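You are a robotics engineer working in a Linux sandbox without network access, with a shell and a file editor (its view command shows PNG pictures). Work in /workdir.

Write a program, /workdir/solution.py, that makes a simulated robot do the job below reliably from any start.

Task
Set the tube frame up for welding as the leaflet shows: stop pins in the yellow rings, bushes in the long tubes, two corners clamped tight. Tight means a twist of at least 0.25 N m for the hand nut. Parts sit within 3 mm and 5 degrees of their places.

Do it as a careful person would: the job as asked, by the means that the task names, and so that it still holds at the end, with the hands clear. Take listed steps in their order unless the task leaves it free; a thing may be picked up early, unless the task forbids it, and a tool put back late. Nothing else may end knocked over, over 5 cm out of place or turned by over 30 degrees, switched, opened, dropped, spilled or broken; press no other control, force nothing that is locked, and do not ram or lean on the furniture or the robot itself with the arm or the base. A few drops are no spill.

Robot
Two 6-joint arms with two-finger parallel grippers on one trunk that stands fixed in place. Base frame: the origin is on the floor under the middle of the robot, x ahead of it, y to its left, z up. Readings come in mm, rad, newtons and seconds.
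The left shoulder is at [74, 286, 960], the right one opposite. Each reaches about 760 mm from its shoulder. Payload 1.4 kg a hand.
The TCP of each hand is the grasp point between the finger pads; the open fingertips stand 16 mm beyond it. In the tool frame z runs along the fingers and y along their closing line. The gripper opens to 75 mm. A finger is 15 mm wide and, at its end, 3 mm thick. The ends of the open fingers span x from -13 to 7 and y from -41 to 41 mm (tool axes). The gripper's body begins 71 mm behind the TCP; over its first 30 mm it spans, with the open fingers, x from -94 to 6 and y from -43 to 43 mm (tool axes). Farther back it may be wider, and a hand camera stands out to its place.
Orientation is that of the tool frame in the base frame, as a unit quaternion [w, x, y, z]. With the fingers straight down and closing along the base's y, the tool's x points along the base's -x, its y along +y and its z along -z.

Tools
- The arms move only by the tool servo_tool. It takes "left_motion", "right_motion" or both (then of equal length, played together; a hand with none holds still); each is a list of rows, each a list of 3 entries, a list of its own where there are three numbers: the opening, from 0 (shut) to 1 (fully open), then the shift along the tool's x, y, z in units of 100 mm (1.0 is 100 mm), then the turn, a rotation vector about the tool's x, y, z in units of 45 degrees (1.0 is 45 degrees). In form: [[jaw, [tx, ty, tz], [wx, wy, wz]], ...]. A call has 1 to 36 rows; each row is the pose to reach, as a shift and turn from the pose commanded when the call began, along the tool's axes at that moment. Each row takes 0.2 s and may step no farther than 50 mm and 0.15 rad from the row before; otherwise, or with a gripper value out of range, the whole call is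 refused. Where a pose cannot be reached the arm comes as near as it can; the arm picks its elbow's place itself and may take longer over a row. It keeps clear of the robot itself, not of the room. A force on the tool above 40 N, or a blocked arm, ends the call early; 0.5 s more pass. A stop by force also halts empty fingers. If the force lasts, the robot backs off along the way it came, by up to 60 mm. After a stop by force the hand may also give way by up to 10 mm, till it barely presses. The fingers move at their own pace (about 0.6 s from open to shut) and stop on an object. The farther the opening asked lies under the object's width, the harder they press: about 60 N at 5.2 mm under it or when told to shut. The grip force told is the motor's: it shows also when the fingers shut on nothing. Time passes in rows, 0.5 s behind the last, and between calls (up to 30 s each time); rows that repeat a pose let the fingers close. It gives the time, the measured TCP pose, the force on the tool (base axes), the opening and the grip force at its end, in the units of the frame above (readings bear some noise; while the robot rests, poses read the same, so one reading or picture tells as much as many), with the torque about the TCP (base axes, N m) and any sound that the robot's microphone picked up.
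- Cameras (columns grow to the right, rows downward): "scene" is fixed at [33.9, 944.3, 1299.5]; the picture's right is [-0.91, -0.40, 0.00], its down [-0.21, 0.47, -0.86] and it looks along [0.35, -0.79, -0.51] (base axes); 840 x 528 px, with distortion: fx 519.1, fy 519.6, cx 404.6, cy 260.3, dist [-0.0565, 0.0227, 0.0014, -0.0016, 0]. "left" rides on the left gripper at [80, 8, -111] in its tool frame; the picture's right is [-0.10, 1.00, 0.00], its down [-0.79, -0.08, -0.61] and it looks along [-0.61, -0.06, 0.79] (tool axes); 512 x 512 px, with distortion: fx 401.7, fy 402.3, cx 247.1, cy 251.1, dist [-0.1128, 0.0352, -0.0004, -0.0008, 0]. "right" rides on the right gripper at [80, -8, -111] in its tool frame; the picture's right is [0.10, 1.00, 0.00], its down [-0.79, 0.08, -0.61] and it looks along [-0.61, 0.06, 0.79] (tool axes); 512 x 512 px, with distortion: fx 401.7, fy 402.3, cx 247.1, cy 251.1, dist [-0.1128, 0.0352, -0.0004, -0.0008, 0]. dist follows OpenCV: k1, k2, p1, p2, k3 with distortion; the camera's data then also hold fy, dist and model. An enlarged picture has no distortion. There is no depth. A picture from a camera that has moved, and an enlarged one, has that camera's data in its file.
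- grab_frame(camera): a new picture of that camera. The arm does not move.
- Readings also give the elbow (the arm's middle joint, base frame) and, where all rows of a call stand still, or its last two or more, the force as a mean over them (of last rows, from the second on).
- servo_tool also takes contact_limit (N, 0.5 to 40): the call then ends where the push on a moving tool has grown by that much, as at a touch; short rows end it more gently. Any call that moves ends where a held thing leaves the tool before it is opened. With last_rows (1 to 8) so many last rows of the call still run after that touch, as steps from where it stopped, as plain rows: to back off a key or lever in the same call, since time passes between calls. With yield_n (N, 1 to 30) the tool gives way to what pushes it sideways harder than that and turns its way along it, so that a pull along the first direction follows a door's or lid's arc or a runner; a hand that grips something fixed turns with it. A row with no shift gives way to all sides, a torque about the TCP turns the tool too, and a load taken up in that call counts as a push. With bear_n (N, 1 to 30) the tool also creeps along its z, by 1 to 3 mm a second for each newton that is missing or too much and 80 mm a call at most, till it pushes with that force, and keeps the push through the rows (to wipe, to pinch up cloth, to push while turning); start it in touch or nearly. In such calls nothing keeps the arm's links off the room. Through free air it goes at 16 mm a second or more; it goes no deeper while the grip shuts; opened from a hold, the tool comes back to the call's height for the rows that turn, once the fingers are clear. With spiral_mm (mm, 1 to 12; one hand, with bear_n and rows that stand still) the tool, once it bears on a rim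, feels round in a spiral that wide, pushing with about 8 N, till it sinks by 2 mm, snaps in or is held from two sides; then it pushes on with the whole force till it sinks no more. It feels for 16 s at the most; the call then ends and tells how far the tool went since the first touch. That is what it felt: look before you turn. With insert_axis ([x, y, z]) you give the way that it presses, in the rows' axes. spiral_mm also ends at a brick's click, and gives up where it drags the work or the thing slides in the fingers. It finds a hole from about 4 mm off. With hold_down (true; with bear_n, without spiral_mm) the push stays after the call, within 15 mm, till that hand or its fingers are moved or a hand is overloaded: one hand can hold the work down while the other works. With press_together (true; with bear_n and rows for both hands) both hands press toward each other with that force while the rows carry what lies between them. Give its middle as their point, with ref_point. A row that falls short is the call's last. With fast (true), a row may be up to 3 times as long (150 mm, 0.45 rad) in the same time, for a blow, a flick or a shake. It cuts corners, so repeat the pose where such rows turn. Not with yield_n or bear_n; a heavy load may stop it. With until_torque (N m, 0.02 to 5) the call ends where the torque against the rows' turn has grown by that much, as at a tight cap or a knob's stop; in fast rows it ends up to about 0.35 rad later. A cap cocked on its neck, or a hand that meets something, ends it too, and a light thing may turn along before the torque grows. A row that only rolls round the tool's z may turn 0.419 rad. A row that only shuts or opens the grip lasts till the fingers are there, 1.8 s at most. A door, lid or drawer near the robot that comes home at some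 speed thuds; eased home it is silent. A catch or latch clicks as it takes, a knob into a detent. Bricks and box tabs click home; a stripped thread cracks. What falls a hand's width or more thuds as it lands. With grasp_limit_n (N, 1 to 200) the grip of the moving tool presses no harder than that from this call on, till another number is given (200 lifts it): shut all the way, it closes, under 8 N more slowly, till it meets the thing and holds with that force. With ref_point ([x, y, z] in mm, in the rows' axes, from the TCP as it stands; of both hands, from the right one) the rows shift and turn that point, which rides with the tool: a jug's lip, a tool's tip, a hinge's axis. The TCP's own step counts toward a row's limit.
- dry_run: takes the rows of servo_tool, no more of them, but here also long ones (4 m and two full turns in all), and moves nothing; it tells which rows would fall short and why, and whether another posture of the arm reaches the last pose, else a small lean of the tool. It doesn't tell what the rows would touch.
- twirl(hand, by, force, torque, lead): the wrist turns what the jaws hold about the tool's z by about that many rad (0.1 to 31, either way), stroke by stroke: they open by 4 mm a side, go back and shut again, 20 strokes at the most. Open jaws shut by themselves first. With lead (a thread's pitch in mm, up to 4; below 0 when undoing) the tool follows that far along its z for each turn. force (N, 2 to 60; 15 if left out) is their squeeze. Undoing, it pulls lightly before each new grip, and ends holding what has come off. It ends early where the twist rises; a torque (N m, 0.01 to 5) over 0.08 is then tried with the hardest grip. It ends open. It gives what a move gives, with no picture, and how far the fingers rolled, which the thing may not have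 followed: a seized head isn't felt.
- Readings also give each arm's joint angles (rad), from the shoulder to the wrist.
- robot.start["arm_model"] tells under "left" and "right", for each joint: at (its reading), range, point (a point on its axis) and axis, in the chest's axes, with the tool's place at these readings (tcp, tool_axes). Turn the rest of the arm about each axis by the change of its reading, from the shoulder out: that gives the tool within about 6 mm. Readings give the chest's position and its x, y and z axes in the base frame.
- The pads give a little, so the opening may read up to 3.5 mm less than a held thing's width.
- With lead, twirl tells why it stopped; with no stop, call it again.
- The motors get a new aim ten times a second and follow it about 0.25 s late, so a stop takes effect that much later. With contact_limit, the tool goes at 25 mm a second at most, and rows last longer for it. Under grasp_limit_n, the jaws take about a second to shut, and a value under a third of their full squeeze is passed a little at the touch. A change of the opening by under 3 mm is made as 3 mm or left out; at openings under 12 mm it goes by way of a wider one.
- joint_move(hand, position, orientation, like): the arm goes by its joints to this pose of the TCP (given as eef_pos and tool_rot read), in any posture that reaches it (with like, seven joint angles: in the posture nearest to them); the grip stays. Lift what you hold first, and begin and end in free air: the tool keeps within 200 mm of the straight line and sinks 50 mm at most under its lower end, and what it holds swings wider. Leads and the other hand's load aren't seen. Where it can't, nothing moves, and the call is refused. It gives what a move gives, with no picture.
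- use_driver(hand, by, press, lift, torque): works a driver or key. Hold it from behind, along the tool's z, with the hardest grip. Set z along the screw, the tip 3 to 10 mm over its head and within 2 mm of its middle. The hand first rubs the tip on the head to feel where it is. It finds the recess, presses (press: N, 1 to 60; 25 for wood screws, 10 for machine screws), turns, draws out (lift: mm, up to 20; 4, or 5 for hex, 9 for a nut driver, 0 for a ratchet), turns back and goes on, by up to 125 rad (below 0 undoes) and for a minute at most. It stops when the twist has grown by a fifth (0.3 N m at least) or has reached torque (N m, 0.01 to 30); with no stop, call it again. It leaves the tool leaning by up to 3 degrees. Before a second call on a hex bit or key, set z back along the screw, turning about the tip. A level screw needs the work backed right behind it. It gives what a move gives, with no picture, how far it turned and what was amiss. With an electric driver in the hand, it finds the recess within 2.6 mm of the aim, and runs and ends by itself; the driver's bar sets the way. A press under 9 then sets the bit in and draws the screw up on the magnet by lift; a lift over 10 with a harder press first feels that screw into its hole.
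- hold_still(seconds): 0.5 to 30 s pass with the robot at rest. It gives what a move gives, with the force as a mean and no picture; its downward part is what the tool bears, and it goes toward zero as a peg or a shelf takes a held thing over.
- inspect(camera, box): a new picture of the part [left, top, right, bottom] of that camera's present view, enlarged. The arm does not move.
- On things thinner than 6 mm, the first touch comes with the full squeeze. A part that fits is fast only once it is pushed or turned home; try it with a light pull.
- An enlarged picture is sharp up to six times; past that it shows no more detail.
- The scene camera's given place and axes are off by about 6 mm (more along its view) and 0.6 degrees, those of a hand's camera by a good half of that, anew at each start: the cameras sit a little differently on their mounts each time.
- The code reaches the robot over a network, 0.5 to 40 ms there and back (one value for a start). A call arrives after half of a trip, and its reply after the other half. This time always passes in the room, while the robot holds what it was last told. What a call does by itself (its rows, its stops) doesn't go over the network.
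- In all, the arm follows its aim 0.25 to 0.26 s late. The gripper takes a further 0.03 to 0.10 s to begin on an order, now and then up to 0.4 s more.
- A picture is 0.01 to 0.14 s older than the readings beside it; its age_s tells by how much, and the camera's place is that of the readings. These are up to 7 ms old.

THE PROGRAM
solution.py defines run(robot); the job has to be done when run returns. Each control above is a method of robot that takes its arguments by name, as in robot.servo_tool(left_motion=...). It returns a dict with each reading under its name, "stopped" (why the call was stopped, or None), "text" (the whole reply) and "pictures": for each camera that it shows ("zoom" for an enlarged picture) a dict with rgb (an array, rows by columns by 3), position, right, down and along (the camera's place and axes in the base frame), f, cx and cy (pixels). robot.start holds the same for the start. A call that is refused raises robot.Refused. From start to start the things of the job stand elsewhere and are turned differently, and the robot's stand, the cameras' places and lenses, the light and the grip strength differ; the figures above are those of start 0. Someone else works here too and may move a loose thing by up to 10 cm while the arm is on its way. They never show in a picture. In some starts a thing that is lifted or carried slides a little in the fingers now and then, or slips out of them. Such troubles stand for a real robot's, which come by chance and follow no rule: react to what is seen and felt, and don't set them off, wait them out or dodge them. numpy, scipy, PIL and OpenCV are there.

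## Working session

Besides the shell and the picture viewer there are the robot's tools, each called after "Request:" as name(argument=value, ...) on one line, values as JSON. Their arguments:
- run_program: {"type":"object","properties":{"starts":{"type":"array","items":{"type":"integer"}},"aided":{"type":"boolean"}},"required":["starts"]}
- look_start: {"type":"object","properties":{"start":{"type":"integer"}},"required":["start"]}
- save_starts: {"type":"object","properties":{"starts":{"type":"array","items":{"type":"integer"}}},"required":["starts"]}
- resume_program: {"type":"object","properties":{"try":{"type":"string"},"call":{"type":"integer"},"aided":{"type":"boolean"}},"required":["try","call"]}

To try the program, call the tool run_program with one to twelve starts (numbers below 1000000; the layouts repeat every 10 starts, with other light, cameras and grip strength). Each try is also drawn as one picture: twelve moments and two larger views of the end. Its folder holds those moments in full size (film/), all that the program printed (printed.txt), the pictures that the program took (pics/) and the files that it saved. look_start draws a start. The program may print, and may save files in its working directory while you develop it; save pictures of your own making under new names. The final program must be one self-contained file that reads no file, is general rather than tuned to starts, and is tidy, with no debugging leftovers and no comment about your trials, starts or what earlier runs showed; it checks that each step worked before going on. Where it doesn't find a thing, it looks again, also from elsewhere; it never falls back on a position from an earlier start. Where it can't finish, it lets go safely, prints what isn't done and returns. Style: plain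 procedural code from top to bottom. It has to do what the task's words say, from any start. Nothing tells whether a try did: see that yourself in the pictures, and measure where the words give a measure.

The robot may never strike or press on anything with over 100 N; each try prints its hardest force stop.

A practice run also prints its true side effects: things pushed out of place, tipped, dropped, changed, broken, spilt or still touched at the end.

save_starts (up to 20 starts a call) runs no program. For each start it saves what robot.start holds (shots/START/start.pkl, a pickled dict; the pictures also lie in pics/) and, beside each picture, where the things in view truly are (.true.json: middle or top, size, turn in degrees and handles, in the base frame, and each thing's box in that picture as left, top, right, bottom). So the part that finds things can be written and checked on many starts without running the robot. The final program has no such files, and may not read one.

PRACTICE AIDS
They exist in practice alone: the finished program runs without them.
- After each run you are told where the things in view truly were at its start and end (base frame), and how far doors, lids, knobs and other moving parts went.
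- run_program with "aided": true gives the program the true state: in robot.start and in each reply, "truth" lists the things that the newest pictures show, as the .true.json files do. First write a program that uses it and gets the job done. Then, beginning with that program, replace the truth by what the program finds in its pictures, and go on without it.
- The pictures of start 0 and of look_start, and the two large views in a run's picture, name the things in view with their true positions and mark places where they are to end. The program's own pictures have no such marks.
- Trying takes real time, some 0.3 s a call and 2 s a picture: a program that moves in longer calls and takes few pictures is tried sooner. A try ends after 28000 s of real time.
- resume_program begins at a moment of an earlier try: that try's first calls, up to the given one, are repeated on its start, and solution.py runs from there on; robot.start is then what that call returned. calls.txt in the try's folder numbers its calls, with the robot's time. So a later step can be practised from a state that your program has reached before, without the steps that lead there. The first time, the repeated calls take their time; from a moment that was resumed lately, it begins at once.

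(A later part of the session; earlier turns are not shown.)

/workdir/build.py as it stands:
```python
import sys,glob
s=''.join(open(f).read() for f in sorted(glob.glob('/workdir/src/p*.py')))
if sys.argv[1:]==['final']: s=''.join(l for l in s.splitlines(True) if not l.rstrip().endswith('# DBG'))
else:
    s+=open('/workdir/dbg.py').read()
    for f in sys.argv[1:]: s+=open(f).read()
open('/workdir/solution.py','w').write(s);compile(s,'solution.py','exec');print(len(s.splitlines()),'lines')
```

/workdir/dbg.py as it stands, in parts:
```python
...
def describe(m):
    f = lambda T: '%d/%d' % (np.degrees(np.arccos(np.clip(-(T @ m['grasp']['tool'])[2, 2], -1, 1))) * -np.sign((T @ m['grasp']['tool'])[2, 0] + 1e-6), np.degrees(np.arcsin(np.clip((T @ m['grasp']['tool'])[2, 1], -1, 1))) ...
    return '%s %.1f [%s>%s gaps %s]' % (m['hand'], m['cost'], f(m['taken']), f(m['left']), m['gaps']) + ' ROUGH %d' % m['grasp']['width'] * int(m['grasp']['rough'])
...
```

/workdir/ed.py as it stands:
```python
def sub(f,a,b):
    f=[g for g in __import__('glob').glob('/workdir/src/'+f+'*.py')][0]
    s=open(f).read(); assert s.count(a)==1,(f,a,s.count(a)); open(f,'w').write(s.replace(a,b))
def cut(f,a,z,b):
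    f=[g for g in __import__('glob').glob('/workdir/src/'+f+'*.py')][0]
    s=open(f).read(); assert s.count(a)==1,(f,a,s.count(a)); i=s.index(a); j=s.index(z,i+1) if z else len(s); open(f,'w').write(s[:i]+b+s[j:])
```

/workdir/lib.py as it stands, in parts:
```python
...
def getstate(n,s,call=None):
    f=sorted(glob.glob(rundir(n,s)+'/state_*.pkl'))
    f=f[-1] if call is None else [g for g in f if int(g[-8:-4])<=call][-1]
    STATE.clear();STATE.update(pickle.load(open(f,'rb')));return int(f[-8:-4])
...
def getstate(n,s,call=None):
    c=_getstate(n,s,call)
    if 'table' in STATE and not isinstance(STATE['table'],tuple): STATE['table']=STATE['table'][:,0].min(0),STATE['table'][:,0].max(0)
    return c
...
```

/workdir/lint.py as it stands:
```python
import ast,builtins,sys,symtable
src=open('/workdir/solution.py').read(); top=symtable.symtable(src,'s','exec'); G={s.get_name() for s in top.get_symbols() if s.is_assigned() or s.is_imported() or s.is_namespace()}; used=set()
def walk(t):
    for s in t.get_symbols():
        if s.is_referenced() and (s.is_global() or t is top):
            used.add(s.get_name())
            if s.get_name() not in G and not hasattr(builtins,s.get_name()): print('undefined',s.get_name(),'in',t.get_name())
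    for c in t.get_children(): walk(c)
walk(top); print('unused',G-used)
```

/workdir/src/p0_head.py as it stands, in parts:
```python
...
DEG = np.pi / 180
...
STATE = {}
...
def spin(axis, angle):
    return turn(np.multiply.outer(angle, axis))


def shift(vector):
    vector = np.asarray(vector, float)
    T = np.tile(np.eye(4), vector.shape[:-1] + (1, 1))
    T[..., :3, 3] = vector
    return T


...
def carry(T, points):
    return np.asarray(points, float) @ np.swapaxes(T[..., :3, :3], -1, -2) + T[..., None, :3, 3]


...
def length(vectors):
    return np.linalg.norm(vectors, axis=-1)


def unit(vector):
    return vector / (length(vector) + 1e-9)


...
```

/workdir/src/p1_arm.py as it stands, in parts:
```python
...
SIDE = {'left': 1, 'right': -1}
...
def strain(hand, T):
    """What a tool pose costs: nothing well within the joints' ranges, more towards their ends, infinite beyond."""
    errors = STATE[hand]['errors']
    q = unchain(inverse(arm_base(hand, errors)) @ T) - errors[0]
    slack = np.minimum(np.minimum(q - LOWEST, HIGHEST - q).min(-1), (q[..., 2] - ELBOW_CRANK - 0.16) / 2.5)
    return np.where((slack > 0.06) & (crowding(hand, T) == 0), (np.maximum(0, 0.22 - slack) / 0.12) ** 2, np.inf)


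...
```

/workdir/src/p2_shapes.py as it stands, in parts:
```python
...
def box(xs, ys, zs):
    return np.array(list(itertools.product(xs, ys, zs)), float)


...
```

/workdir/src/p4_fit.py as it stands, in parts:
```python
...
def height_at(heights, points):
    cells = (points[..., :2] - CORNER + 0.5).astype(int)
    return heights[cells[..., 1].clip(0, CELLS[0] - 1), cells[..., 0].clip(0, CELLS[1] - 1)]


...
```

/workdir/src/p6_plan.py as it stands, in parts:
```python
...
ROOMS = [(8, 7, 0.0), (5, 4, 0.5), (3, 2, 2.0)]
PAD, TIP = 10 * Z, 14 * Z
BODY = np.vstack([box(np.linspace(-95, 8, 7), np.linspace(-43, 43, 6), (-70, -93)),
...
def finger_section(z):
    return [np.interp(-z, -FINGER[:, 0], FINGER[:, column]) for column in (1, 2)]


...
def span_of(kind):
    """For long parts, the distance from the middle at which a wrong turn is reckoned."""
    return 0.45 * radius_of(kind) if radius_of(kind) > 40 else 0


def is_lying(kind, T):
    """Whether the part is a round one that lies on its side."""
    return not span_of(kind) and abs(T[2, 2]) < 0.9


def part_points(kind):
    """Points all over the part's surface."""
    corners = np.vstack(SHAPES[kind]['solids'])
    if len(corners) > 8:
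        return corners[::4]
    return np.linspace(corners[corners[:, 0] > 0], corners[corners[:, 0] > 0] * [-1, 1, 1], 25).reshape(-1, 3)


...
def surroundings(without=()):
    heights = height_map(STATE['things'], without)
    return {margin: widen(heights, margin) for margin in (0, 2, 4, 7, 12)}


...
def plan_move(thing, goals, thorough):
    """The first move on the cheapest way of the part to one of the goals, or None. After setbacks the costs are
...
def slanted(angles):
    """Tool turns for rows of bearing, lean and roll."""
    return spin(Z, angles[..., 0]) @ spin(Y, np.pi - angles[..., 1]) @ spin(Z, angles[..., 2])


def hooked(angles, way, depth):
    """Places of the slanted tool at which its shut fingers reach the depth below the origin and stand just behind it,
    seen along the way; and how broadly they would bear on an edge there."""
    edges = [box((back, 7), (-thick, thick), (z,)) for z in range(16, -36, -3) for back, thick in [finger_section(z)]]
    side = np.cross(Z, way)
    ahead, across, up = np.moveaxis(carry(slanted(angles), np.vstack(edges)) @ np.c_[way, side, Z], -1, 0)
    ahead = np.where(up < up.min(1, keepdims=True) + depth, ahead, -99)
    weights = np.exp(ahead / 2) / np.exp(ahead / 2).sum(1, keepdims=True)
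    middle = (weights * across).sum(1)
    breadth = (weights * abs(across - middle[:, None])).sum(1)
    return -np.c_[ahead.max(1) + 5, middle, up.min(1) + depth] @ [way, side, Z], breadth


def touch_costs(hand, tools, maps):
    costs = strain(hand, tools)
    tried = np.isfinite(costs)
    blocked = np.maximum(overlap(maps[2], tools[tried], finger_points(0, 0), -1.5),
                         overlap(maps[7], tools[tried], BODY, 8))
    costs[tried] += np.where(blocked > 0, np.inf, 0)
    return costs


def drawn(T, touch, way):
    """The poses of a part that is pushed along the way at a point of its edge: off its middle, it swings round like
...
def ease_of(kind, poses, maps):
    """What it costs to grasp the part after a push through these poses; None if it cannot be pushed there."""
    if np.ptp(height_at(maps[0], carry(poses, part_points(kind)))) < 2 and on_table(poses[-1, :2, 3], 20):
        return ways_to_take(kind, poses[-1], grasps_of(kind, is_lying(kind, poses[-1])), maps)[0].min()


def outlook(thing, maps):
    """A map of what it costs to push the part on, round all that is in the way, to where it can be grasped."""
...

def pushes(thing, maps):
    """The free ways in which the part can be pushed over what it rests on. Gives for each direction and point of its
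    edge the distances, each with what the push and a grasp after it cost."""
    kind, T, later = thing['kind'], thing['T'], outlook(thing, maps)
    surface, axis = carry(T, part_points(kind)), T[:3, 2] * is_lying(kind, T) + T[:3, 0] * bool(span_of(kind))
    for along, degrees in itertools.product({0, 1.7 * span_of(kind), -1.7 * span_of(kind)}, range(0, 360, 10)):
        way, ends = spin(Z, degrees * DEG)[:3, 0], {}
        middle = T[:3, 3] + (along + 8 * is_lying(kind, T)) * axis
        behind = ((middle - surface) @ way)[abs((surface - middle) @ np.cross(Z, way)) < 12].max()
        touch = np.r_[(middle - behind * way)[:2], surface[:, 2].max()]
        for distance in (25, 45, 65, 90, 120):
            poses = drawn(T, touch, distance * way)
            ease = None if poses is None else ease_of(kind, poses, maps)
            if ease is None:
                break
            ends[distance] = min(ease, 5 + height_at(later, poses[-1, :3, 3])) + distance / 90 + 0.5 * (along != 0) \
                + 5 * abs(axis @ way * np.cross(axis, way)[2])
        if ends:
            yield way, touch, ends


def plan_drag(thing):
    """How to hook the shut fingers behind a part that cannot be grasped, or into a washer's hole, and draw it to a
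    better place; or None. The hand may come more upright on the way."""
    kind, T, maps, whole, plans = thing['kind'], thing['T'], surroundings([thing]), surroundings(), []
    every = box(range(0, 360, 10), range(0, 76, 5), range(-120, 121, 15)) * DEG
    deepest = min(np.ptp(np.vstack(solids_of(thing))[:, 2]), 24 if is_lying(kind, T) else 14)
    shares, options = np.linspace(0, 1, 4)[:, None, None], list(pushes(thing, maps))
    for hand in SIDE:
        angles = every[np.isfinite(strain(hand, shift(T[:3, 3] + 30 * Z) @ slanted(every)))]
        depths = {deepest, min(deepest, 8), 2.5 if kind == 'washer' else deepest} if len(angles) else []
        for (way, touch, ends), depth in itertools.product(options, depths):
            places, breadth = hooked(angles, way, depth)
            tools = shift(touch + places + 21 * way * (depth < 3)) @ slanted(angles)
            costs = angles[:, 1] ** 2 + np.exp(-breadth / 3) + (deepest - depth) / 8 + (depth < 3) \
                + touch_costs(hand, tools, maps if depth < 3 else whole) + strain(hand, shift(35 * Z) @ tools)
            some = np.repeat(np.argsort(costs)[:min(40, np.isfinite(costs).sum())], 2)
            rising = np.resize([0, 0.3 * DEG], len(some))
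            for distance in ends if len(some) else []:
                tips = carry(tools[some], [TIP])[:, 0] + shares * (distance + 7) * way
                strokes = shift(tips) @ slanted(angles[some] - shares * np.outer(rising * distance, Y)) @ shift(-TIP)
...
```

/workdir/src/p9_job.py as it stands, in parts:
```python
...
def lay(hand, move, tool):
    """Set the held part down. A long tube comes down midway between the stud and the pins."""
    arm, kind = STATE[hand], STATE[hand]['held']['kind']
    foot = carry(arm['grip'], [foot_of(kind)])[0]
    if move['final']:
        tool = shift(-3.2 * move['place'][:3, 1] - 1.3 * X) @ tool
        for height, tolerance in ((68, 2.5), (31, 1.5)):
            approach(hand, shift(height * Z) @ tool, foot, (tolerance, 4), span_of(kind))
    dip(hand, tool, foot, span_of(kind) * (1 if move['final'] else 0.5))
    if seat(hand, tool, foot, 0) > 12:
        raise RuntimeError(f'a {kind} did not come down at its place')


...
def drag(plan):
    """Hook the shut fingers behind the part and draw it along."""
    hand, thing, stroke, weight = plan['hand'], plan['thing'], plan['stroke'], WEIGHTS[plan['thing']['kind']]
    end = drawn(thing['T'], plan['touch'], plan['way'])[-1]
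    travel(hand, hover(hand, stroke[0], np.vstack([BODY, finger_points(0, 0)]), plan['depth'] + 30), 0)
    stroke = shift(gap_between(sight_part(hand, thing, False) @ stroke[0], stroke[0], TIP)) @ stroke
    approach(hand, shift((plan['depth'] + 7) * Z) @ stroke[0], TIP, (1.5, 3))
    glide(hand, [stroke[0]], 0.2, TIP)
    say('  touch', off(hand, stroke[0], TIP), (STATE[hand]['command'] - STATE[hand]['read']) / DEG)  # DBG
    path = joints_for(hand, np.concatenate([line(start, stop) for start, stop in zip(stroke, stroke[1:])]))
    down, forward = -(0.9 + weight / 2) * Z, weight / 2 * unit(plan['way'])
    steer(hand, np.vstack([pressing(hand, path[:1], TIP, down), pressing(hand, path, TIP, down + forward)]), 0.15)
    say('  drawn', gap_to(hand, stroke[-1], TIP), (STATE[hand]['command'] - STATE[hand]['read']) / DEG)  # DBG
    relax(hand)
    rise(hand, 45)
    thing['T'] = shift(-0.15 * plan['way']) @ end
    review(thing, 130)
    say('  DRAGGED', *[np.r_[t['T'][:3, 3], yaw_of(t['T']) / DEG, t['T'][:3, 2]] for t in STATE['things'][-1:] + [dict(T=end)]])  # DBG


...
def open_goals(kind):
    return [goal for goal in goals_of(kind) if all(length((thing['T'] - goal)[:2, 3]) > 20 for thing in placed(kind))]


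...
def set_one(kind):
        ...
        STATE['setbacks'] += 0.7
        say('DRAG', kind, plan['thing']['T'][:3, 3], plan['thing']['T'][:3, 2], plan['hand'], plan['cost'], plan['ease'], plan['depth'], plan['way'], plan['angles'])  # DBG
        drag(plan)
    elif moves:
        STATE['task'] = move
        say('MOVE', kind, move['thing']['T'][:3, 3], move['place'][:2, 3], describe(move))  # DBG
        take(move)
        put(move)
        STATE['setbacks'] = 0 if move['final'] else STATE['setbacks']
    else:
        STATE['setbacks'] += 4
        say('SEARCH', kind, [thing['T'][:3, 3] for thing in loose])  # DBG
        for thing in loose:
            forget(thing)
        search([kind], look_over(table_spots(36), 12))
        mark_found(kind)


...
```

```bash
cd /workdir; cat > e4.py <<'E'
from ed import *
cut('p6', 'def hooked(', 'def touch_costs(', '''def finger_edges(angles, way, sections):
    """For each turn of the tool, how far points on its shut fingers lie along the way, to the left of it and up."""
    edges = [box(np.linspace(back, 7, 4), (-thick, thick), (z,)) for z in sections for back, thick in [finger_section(z)]]
    return np.moveaxis(carry(slanted(angles), np.vstack(edges)) @ np.c_[way, np.cross(Z, way), Z], -1, 0)


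def hooked(angles, way, depth):
    """Places of the slanted tool at which its shut fingers reach the depth below the origin and stand just behind it,
    seen along the way; and the risk that they slip past, which is less where they bear broadly."""
    ahead, across, up = finger_edges(angles, way, range(16, -36, -3))
    ahead = np.where(up < up.min(1, keepdims=True) + depth, ahead, -99)
    weights = np.exp(ahead / 2) / np.exp(ahead / 2).sum(1, keepdims=True)
    middle = (weights * across).sum(1)
    breadth = (weights * abs(across - middle[:, None])).sum(1)
    return -np.c_[ahead.max(1) + 5, middle, up.min(1) + depth] @ [way, np.cross(Z, way), Z], np.exp(-breadth / 3)


def nested(angles, way, depth):
    """Like hooked, for fingers in a hole round the origin that is 3.6 times as wide as they reach into it. The risk
    is that of a shallow hold and of riding up its rim."""
    *flat, up = finger_edges(angles, way, np.arange(16, 6, -0.7))
    below = up.min(1, keepdims=True) + depth - up
    flat = np.where(below > 0, flat, np.nan)
    middle = (np.nanmax(flat, 2) + np.nanmin(flat, 2)) / 2
    fits = np.nanmax(np.hypot(*(flat - middle[..., None])), 1) < 1.8 * depth - 0.7
    ramp = (np.nanmax(flat[0], 1) - np.where(below > 0.7 * depth, flat[0], -99).max(1)) / depth
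    return -np.c_[middle.T, up.min(1) + depth] @ [way, np.cross(Z, way), Z], np.where(fits, 2 * ramp + 25 / depth ** 2, np.inf)


''')
cut('p6', 'def pushes(', None, '''def pushes(thing, maps):
    """The free ways in which the part can be pushed over what it rests on. Gives for each direction and point of its
    edge, or its hole, the depths for the fingers, and the distances with what the push and a grasp after it cost."""
    kind, T, later = thing['kind'], thing['T'], outlook(thing, maps)
    surface, axis = carry(T, part_points(kind)), T[:3, 2] * is_lying(kind, T) + T[:3, 0] * bool(span_of(kind))
    deepest = min(np.ptp(surface[:, 2]), 24 if is_lying(kind, T) else 14)
    holds = [(hooked, along, {deepest, min(deepest, 8)}) for along in {0, 1.7 * span_of(kind), -1.7 * span_of(kind)}]
    holds += [(nested, 0, [HOLES[kind] / 3.6])] if kind in HOLES and abs(T[2, 2]) > 0.9 else []
    for (hold, along, depths), degrees in itertools.product(holds, range(0, 360, 10)):
        way, ends, costs = spin(Z, degrees * DEG)[:3, 0], {}, []
        middle = T[:3, 3] + (along + 8 * is_lying(kind, T)) * axis
        behind = ((middle - surface) @ way)[abs((surface - middle) @ np.cross(Z, way)) < 13].max() * (hold is hooked)
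        touch = np.r_[(middle - behind * way)[:2], surface[:, 2].max()]
        for distance in (25, 45, 65, 90, 120):
            poses = drawn(T, touch, distance * way)
            ease = None if poses is None else ease_of(kind, poses, maps)
            if ease is None:
                break
            costs.append(min(ease, 5 + height_at(later, poses[-1, :3, 3])))
            been = sum(length(start - poses[-1, :3, 3]) < 18 for start, _, _ in STATE['drags'])
            ends[distance] = 0.7 * costs[-1] + 0.3 * (costs[-2] if distance > 25 else costs[-1] + 3) + distance / 90 \\
                + 0.5 * (along != 0) + 2 * been + 5 * abs(axis @ way * np.cross(axis, way)[2]) * (hold is hooked)
        for depth in depths if ends else []:
            failed = sum(length(start - T[:3, 3]) < 12 and (way @ former > 0.8) + 0.5 * (depth == deep)
                         for start, former, deep in STATE['drags'])
            yield hold, way, touch, depth, {distance: cost + 2 * failed + (deepest - depth) / 8 * (hold is hooked)
                                            for distance, cost in ends.items()}


def plan_drag(thing):
    """How to hook the shut fingers behind a part that cannot be grasped, or into its hole, and draw it to a better
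    place; or None. The hand may come more upright on the way."""
    T, maps, whole, best = thing['T'], surroundings([thing]), surroundings(), dict(cost=np.inf)
    every = box(range(0, 360, 10), range(0, 76, 5), range(-120, 121, 15)) * DEG
    shares = np.linspace(0, 1, 4)[:, None, None]
    options = sorted(pushes(thing, maps), key=lambda option: min(option[-1].values()))
    for hand in SIDE:
        angles = every[np.isfinite(strain(hand, shift(T[:3, 3] + 30 * Z) @ slanted(every)))]
        for hold, way, touch, depth, ends in options if len(angles) else []:
            if min(ends.values()) > best['cost']:
                break
            places, risk = hold(angles, way, depth)
            tools = shift(touch + places) @ slanted(angles)
            costs = angles[:, 1] ** 2 + risk + touch_costs(hand, tools, whole if hold is hooked else maps) \\
                + strain(hand, shift(35 * Z) @ tools)
            some = np.repeat(np.argsort(costs)[:min(40, np.isfinite(costs).sum())], 2)
            rising = np.resize([0, 0.3 * DEG * (hold is hooked)], len(some))
            for distance in ends if len(some) else []:
                tips = carry(tools[some], [TIP])[:, 0] + shares * (distance + 7) * way
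                strokes = shift(tips) @ slanted(angles[some] - shares * np.outer(rising * distance, Y)) @ shift(-TIP)
                totals = ends[distance] + costs[some] + 0.5 * (rising > 0) \\
                    + touch_costs(hand, shift(2 * Z) @ strokes[1:], maps).mean(0)
                if totals.min() < best['cost']:
                    best = dict(thing=thing, cost=totals.min(), hand=hand, stroke=strokes[:, totals.argmin()], touch=touch,
                                way=distance * way, depth=depth,
                                borne=hold is nested or touch[2] - depth < height_at(maps[0], touch) + 2)
                    best.update(ease=ends[distance], angles=angles[some[totals.argmin()]] / DEG)  # DBG
    return best if best['cost'] < np.inf else None
''')
sub('p6', "PAD, TIP = 10 * Z, 14 * Z", "HOLES = {'washer': 10.4, 'bar': 11.2, 'long tube': 16}\nPAD, TIP = 10 * Z, 14 * Z")
sub('p9', '''    down, forward = -(0.9 + weight / 2) * Z, weight / 2 * unit(plan['way'])
''', '''    down = -(0.9 + weight / 2 if plan['borne'] else 0.3) * Z
    forward = (0.6 * weight + 0.4 * length(down)) * unit(plan['way'])
''')
sub('p9', '''    end = drawn(thing['T'], plan['touch'], plan['way'])[-1]
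''', '''    end = drawn(thing['T'], plan['touch'], plan['way'])[-1]
    STATE['drags'].append((thing['T'][:3, 3], unit(plan['way']), plan['depth']))
''')
sub('p9', '''        STATE['setbacks'] = 0 if move['final'] else STATE['setbacks']
''', '''        if move['final']:
            STATE.update(setbacks=0, drags=[])
''')
E
python3 e4.py; python3 build.py; python3 lint.py
cat > t58.py <<'E'
from lib import *
exec(open('dbg.py').read().split('def describe')[1].split('def resume')[0].join(['def describe','']))
cases=[(20,41,271,'pin',(16,-329)),(20,42,840,'pin',(252,-454)),(20,42,1276,'washer',(263,-405)),(22,53,295,'pin',(194,-95)),(20,45,1082,'bush',(62,-201)),(20,46,274,'pin',(218,-358)),(20,46,547,'bar',(182,-181)),(20,47,505,'bar',(334,-338)),(20,48,918,'washer',(303,-297)),(20,49,374,'pin',(-105,-284)),(20,49,793,'nut',(248,-228)),(22,50,470,'long tube',(-3,193)),(22,59,519,'bush',(203,-203)),(22,59,627,'bush',(135,-192)),(22,53,446,'pin',(214,115)),(22,53,375,'pin',(191,-108))]
n,s,c,k,p=cases[int(sys.argv[1])]
getstate(n,s,c);STATE['setbacks']=0
t=min([t for t in STATE['things'] if t['kind']==k],key=lambda t:length(t['T'][:2,3]-p))
out='%d %s %s %s\n'%(s,k,t['T'][:3,3].round(),t['T'][:3,2])
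for it in range(5):
    t0=time.process_time()
    m=plan_move(t,open_goals(k),True)
    out+='   move %s (%.0fs)\n'%(m and describe(m)+' take %.1f to %s'%(m['take'],m['place'][:3,3]),time.process_time()-t0)
    if m and m['take']<4.5: break
    t0=time.process_time()
    d=plan_drag(t)
    if not d: out+='   no drag\n';break
    out+='   drag %s cost %.1f ease %.1f depth %.1f way %s touch %s angles %s endlean %.0f (%.0fs)\n'%(d['hand'],d['cost'],d['ease'],d['depth'],d['way'][:2].round(),(d['touch']-t['T'][:3,3]).round(),d['angles'],np.degrees(np.arccos(-d['stroke'][-1,2,2]*.99999)),time.process_time()-t0)
    if m and m['take']<d['cost']: break
    STATE['drags'].append((t['T'][:3,3],unit(d['way']),d['depth']))
    t['T']=drawn(t['T'],d['touch'],d['way'])[-1]
print(out,end='')
E
time (seq 0 15 | OMP_NUM_THREADS=1 xargs -P 2 -n1 python3 t58.py)
```

```text
2266 lines
unused {'resume', '_'}
41 pin [  16. -329.  -22.] [-0.94 -0.35 -0.  ]
   move right 8.9 [4/0>4/0 gaps [3, 8]] ROUGH 44 take 3.5 to [ -25. -325.  -22.] (5s)
42 pin [ 253. -455.  -22.] [-0.19 -0.98 -0.  ]
   move None (0s)
   drag right cost 13.2 ease 8.5 depth 8.0 way [-78.  45.] touch [ 11. -15.  12.] angles [ 10.  65. -75.] endlean 38 (2s)
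   move right 10.4 [35/0>35/0 gaps [8, 8]] ROUGH 40 take 3.6 to [-175. -125.  -22.] (4s)
42 washer [ 263. -405.  -30.] [-0. -0.  1.]
   move None (0s)
   drag right cost 20.7 ease 18.4 depth 8.1 way [-11. -64.] touch [ 2. 13.  4.] angles [  0.  60. -90.] endlean 60 (3s)
   move None (0s)
   drag right cost 8.4 ease 2.8 depth 8.1 way [-56. -33.] touch [11.  6.  4.] angles [340.  60.  75.] endlean 41 (2s)
   move right 3.6 [50/0>50/0 gaps [8, 8]] take 1.7 to [-50.  100.   43.5] (0s)
53 pin [195. -95. -22.] [ 0.67  0.75 -0.  ]
   move None (0s)
   drag left cost 10.5 ease 8.4 depth 8.0 way [-21. 118.] touch [ 8. -9. 12.] angles [320.  50.  60.] endlean 50 (2s)
   move left 8.4 [36/0>36/0 gaps [8, 8]] ROUGH 44 take 2.4 to [-25. -25.  12.] (5s)
45 bush [  62. -201.  -23.] [0.21 0.96 0.19]
   move None (0s)
   drag right cost 11.6 ease 11.4 depth 24.0 way [-45.   0.] touch [15.  8. 15.] angles [ 20.   5. 105.] endlean 5 (2s)
   move None (0s)
   drag right cost 3.5 ease 3.4 depth 24.0 way [25. -4.] touch [-10.  10.  15.] angles [270.   0. -90.] endlean 0 (3s)
   move right 6.6 [5/0>4/0 gaps [5, 8]] ROUGH 36 take 2.0 to [-125. -275.  -23.] (5s)
46 pin [ 218. -358.  -22.] [-0.62  0.79 -0.  ]
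   move right 11.4 [42/0>42/0 gaps [3, 8]] ROUGH 44 take 5.0 to [-75.  25.  12.] (5s)
   drag right cost 4.5 ease 3.2 depth 24.0 way [-34. -29.] touch [ 4. 14. 12.] angles [ 0. 50. 75.] endlean 37 (2s)
   move right 8.4 [36/0>36/0 gaps [8, 8]] ROUGH 44 take 2.3 to [-75.  25.  12.] (6s)
46 bar [ 182. -181.  -27.] [-0.  0.  1.]
   move None (0s)
   drag right cost 7.5 ease 6.4 depth 14.0 way [-45.   0.] touch [ 18. -39.   7.] angles [ 0. 40. 90.] endlean 27 (4s)
   move right 4.6 [38/-6>38/0 gaps [5, 8]] take 3.6 to [  50. -100.   32.] (2s)
47 bar [ 335. -339.  -27.] [0. 0. 1.]
   move None (0s)
   drag right cost 12.7 ease 9.9 depth 8.0 way [-65.   0.] touch [20. 38.  7.] angles [ 30.  60. -75.] endlean 60 (2s)
   move right 4.9 [41/6>41/0 gaps [8, 5]] take 3.0 to [-50. 100.  32.] (2s)
48 washer [ 303. -297.  -30.] [-0.  0.  1.]
   move None (0s)
   drag right cost 13.2 ease 6.6 depth 2.9 way [ -60. -104.] touch [0. 0. 4.] angles [ 30.  55. -60.] endlean 55 (2s)
   move right 4.9 [41/0>41/0 gaps [3, 8]] take 3.6 to [-50.  100.   43.5] (1s)
49 nut [ 249. -229.  -19.] [0. 0. 1.]
   move None (0s)
   drag right cost 7.4 ease 3.5 depth 8.0 way [-78.  45.] touch [ 17. -10.  15.] angles [ 30.  65. -75.] endlean 38 (2s)
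   move right 5.3 [46/0>47/0 gaps [5, 8]] take 1.9 to [  50. -100.   72.] (1s)
49 pin [-106. -285.  -22.] [-0.83 -0.55 -0.  ]
   move right 6.3 [-10/0>-9/0 gaps [8, 8]] ROUGH 40 take 1.1 to [-175. -125.  -22.] (5s)
50 long tube [ -3. 193. -22.] [-0.  0.  1.]
   move None (0s)
   drag left cost 1.9 ease 0.5 depth 4.4 way [ 0. 45.] touch [ 0.  0. 13.] angles [10. 20. 15.] endlean 20 (9s)
   move left 0.7 [-9/0>-9/0 gaps [8, 8]] take 0.1 to [75.3  0.  12.5] (0s)
59 bush [ 203. -203.  -23.] [ 0.55 -0.81  0.19]
   move None (0s)
   drag right cost 7.0 ease 6.1 depth 8.0 way [-34. -29.] touch [14.  1. 15.] angles [ 30.  50. -90.] endlean 50 (2s)
   move right 8.8 [41/0>42/0 gaps [5, 8]] ROUGH 44 take 3.1 to [ -25. -275.  -23.] (6s)
53 pin [215. 116. -22.] [-0.29 -0.96 -0.  ]
   move None (0s)
   no drag
59 bush [ 135. -192.  -23.] [-0.09 -0.98  0.19]
   move None (0s)
   drag right cost 7.0 ease 6.3 depth 24.0 way [44. -8.] touch [-13.  -6.  15.] angles [ 0. 25. 90.] endlean 25 (2s)
   move right 9.4 [41/0>42/0 gaps [5, 8]] ROUGH 44 take 3.7 to [ -25. -275.  -23.] (5s)
53 pin [ 191. -109.  -22.] [0.97 0.25 0.  ]
   move None (0s)
   drag left cost 11.3 ease 7.3 depth 8.0 way [-41. 113.] touch [ 12. -10.  12.] angles [320.  50.  60.] endlean 50 (2s)
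   move left 9.6 [30/0>30/0 gaps [5, 8]] ROUGH 32 take 3.8 to [-25. -25.  12.] (5s)
real	0m55.866s
user	1m45.794s
sys	0m2.301s
```

```bash
cd /workdir && ls && cp -r src old/src_023 && python3 build.py && python3 lint.py && wc -l src/*.py && ls STOP 2>/dev/null; cat dbg.py
```

```text
build.py
dbg.py
e1.py
e2.py
e3.py
e4.py
ed.py
exp_head.py
fake.py
fit3.py
kin.py
lib.py
lint.py
mont.py
old
pics
q.sh
r.py
runs
shots
solution.py
src
st0.pkl
st1.pkl
st1b.pkl
start0
t10.py
t11.py
t12.py
t13.py
t20.py
t21.py
t22.py
t23.py
t24.py
t25.py
t26.py
t3.py
t30.py
t31.py
t32.py
t33.py
t4.py
t40.py
t41.py
t42.py
t43.py
t44.py
t45.py
t46.py
t47.py
t48.py
t49.py
t5.py
t50.py
t51.py
t52.py
t53.py
t54.py
t55.py
t56.py
t57.py
t58.py
t59.py
t6.py
t60.py
t61.py
t62.py
t63.py
t64.py
t65.py
t66.py
t67.py
t68.py
t69.py
t7.py
t70.py
t8.py
t9.py
two.sh
v.sh
vis0.py
2266 lines
unused {'_', 'resume'}
    77 src/p0_head.py
   110 src/p1_arm.py
    80 src/p2_shapes.py
   217 src/p3_see.py
   137 src/p4_fit.py
   212 src/p5_search.py
   351 src/p6_plan.py
   264 src/p7_move.py
   174 src/p8_look.py
   597 src/p9_job.py
  2219 total


# ---- development only
import pickle, time, os, traceback
np.set_printoptions(precision=2, suppress=True, linewidth=200)
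LOG = dict(moves=[], views=[], calls=0, t=0, pics=0)
def say(*a):
    with open('log.txt', 'a') as f: print('[%d %.0fs %s]' % (LOG['calls'], LOG['t'], time.strftime('%M:%S')), *[round(float(x), 2) if isinstance(x, (float, np.floating)) else x for x in a], file=f)
def log_move(hand, commands, reply):
    a = STATE[hand]
    LOG['moves'].append(dict(hand=hand, call=LOG['calls'], before=a['command'], commands=commands, read=a['read'], held=a['held'] and a['held']['kind'], force=reply[hand + '_wrist_force'], torque=reply[hand + '_ft_torque'], width=a['width'], jaw=a['jaw'], stopped=reply['stopped'], t=reply['t']))
    if reply['stopped'] or 'short' in reply['text'] or 'heard' in reply['text'] or 'sound' in reply['text']: say('REPLY', ' | '.join(l for l in reply['text'].split('\n') if not l.startswith(('left_', 'right_', 'chest', 't:')))[:400])
def log_view(view):
    view['call'] = LOG['calls']; LOG['views'].append(view)
    if len(LOG['views']) > 2: LOG['views'][-3] = light(LOG['views'][-3])
def light(view):
    return {k: v for k, v in view.items() if k not in ('rgb', 'frame', 'free')}
def checkpoint(tag):
    S = {k: v for k, v in STATE.items() if k not in ('robot', 'views')}
    pickle.dump(S, open('state_%04d.pkl' % LOG['calls'], 'wb')); say('checkpoint', tag)
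    flush()
def flush():
    pickle.dump(dict(moves=LOG['moves'], views=[light(v) for v in LOG['views']]), open('log.pkl', 'wb'))
def off(hand, tool, point=10 * Z):
    T = tool_now(hand); d = carry(T, [point])[0] - carry(tool, [point])[0]
    x = tool[:3, 1] * [1, 1, 0]; x /= length(x)
    return np.r_[d @ np.cross(x, Z), d @ x, d[2], step_of(inverse(tool) @ T)[3:] / DEG]
def describe(m):
    f = lambda T: '%d/%d' % (np.degrees(np.arccos(np.clip(-(T @ m['grasp']['tool'])[2, 2], -1, 1))) * -np.sign((T @ m['grasp']['tool'])[2, 0] + 1e-6), np.degrees(np.arcsin(np.clip((T @ m['grasp']['tool'])[2, 1], -1, 1))))
    return '%s %.1f [%s>%s gaps %s]' % (m['hand'], m['cost'], f(m['taken']), f(m['left']), m['gaps']) + ' ROUGH %d' % m['grasp']['width'] * int(m['grasp']['rough'])
def resume(robot, path, calls):
    STATE.update(pickle.load(open(path, 'rb'))); STATE['robot'] = robot; LOG['calls'] = calls; note(robot.start)
T0 = time.time(); CAP = [5400, 1500]
class Counted:
    def __init__(self, robot): self.r = robot; self.start = robot.start; self.Refused = robot.Refused
    def __getattr__(self, name):
        def call(**k):
            if os.path.exists('/workdir/STOP') or os.path.exists('STOP') or time.time() - T0 > CAP[0] or LOG['calls'] > CAP[1]: raise KeyboardInterrupt('cap')
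            r = getattr(self.r, name)(**k); LOG['calls'] += 1; LOG['t'] = r.get('t', LOG['t']); LOG['last'] = r
            return r
        return call
_run = run
def run(robot):
    try: _run(Counted(robot))
    except BaseException: say(traceback.format_exc()); print(traceback.format_exc()[-600:])
    checkpoint('end')
    import resource; say('memory', resource.getrusage(0).ru_maxrss // 1000, 'cpu', time.process_time(), 'real', time.time() - T0)
```

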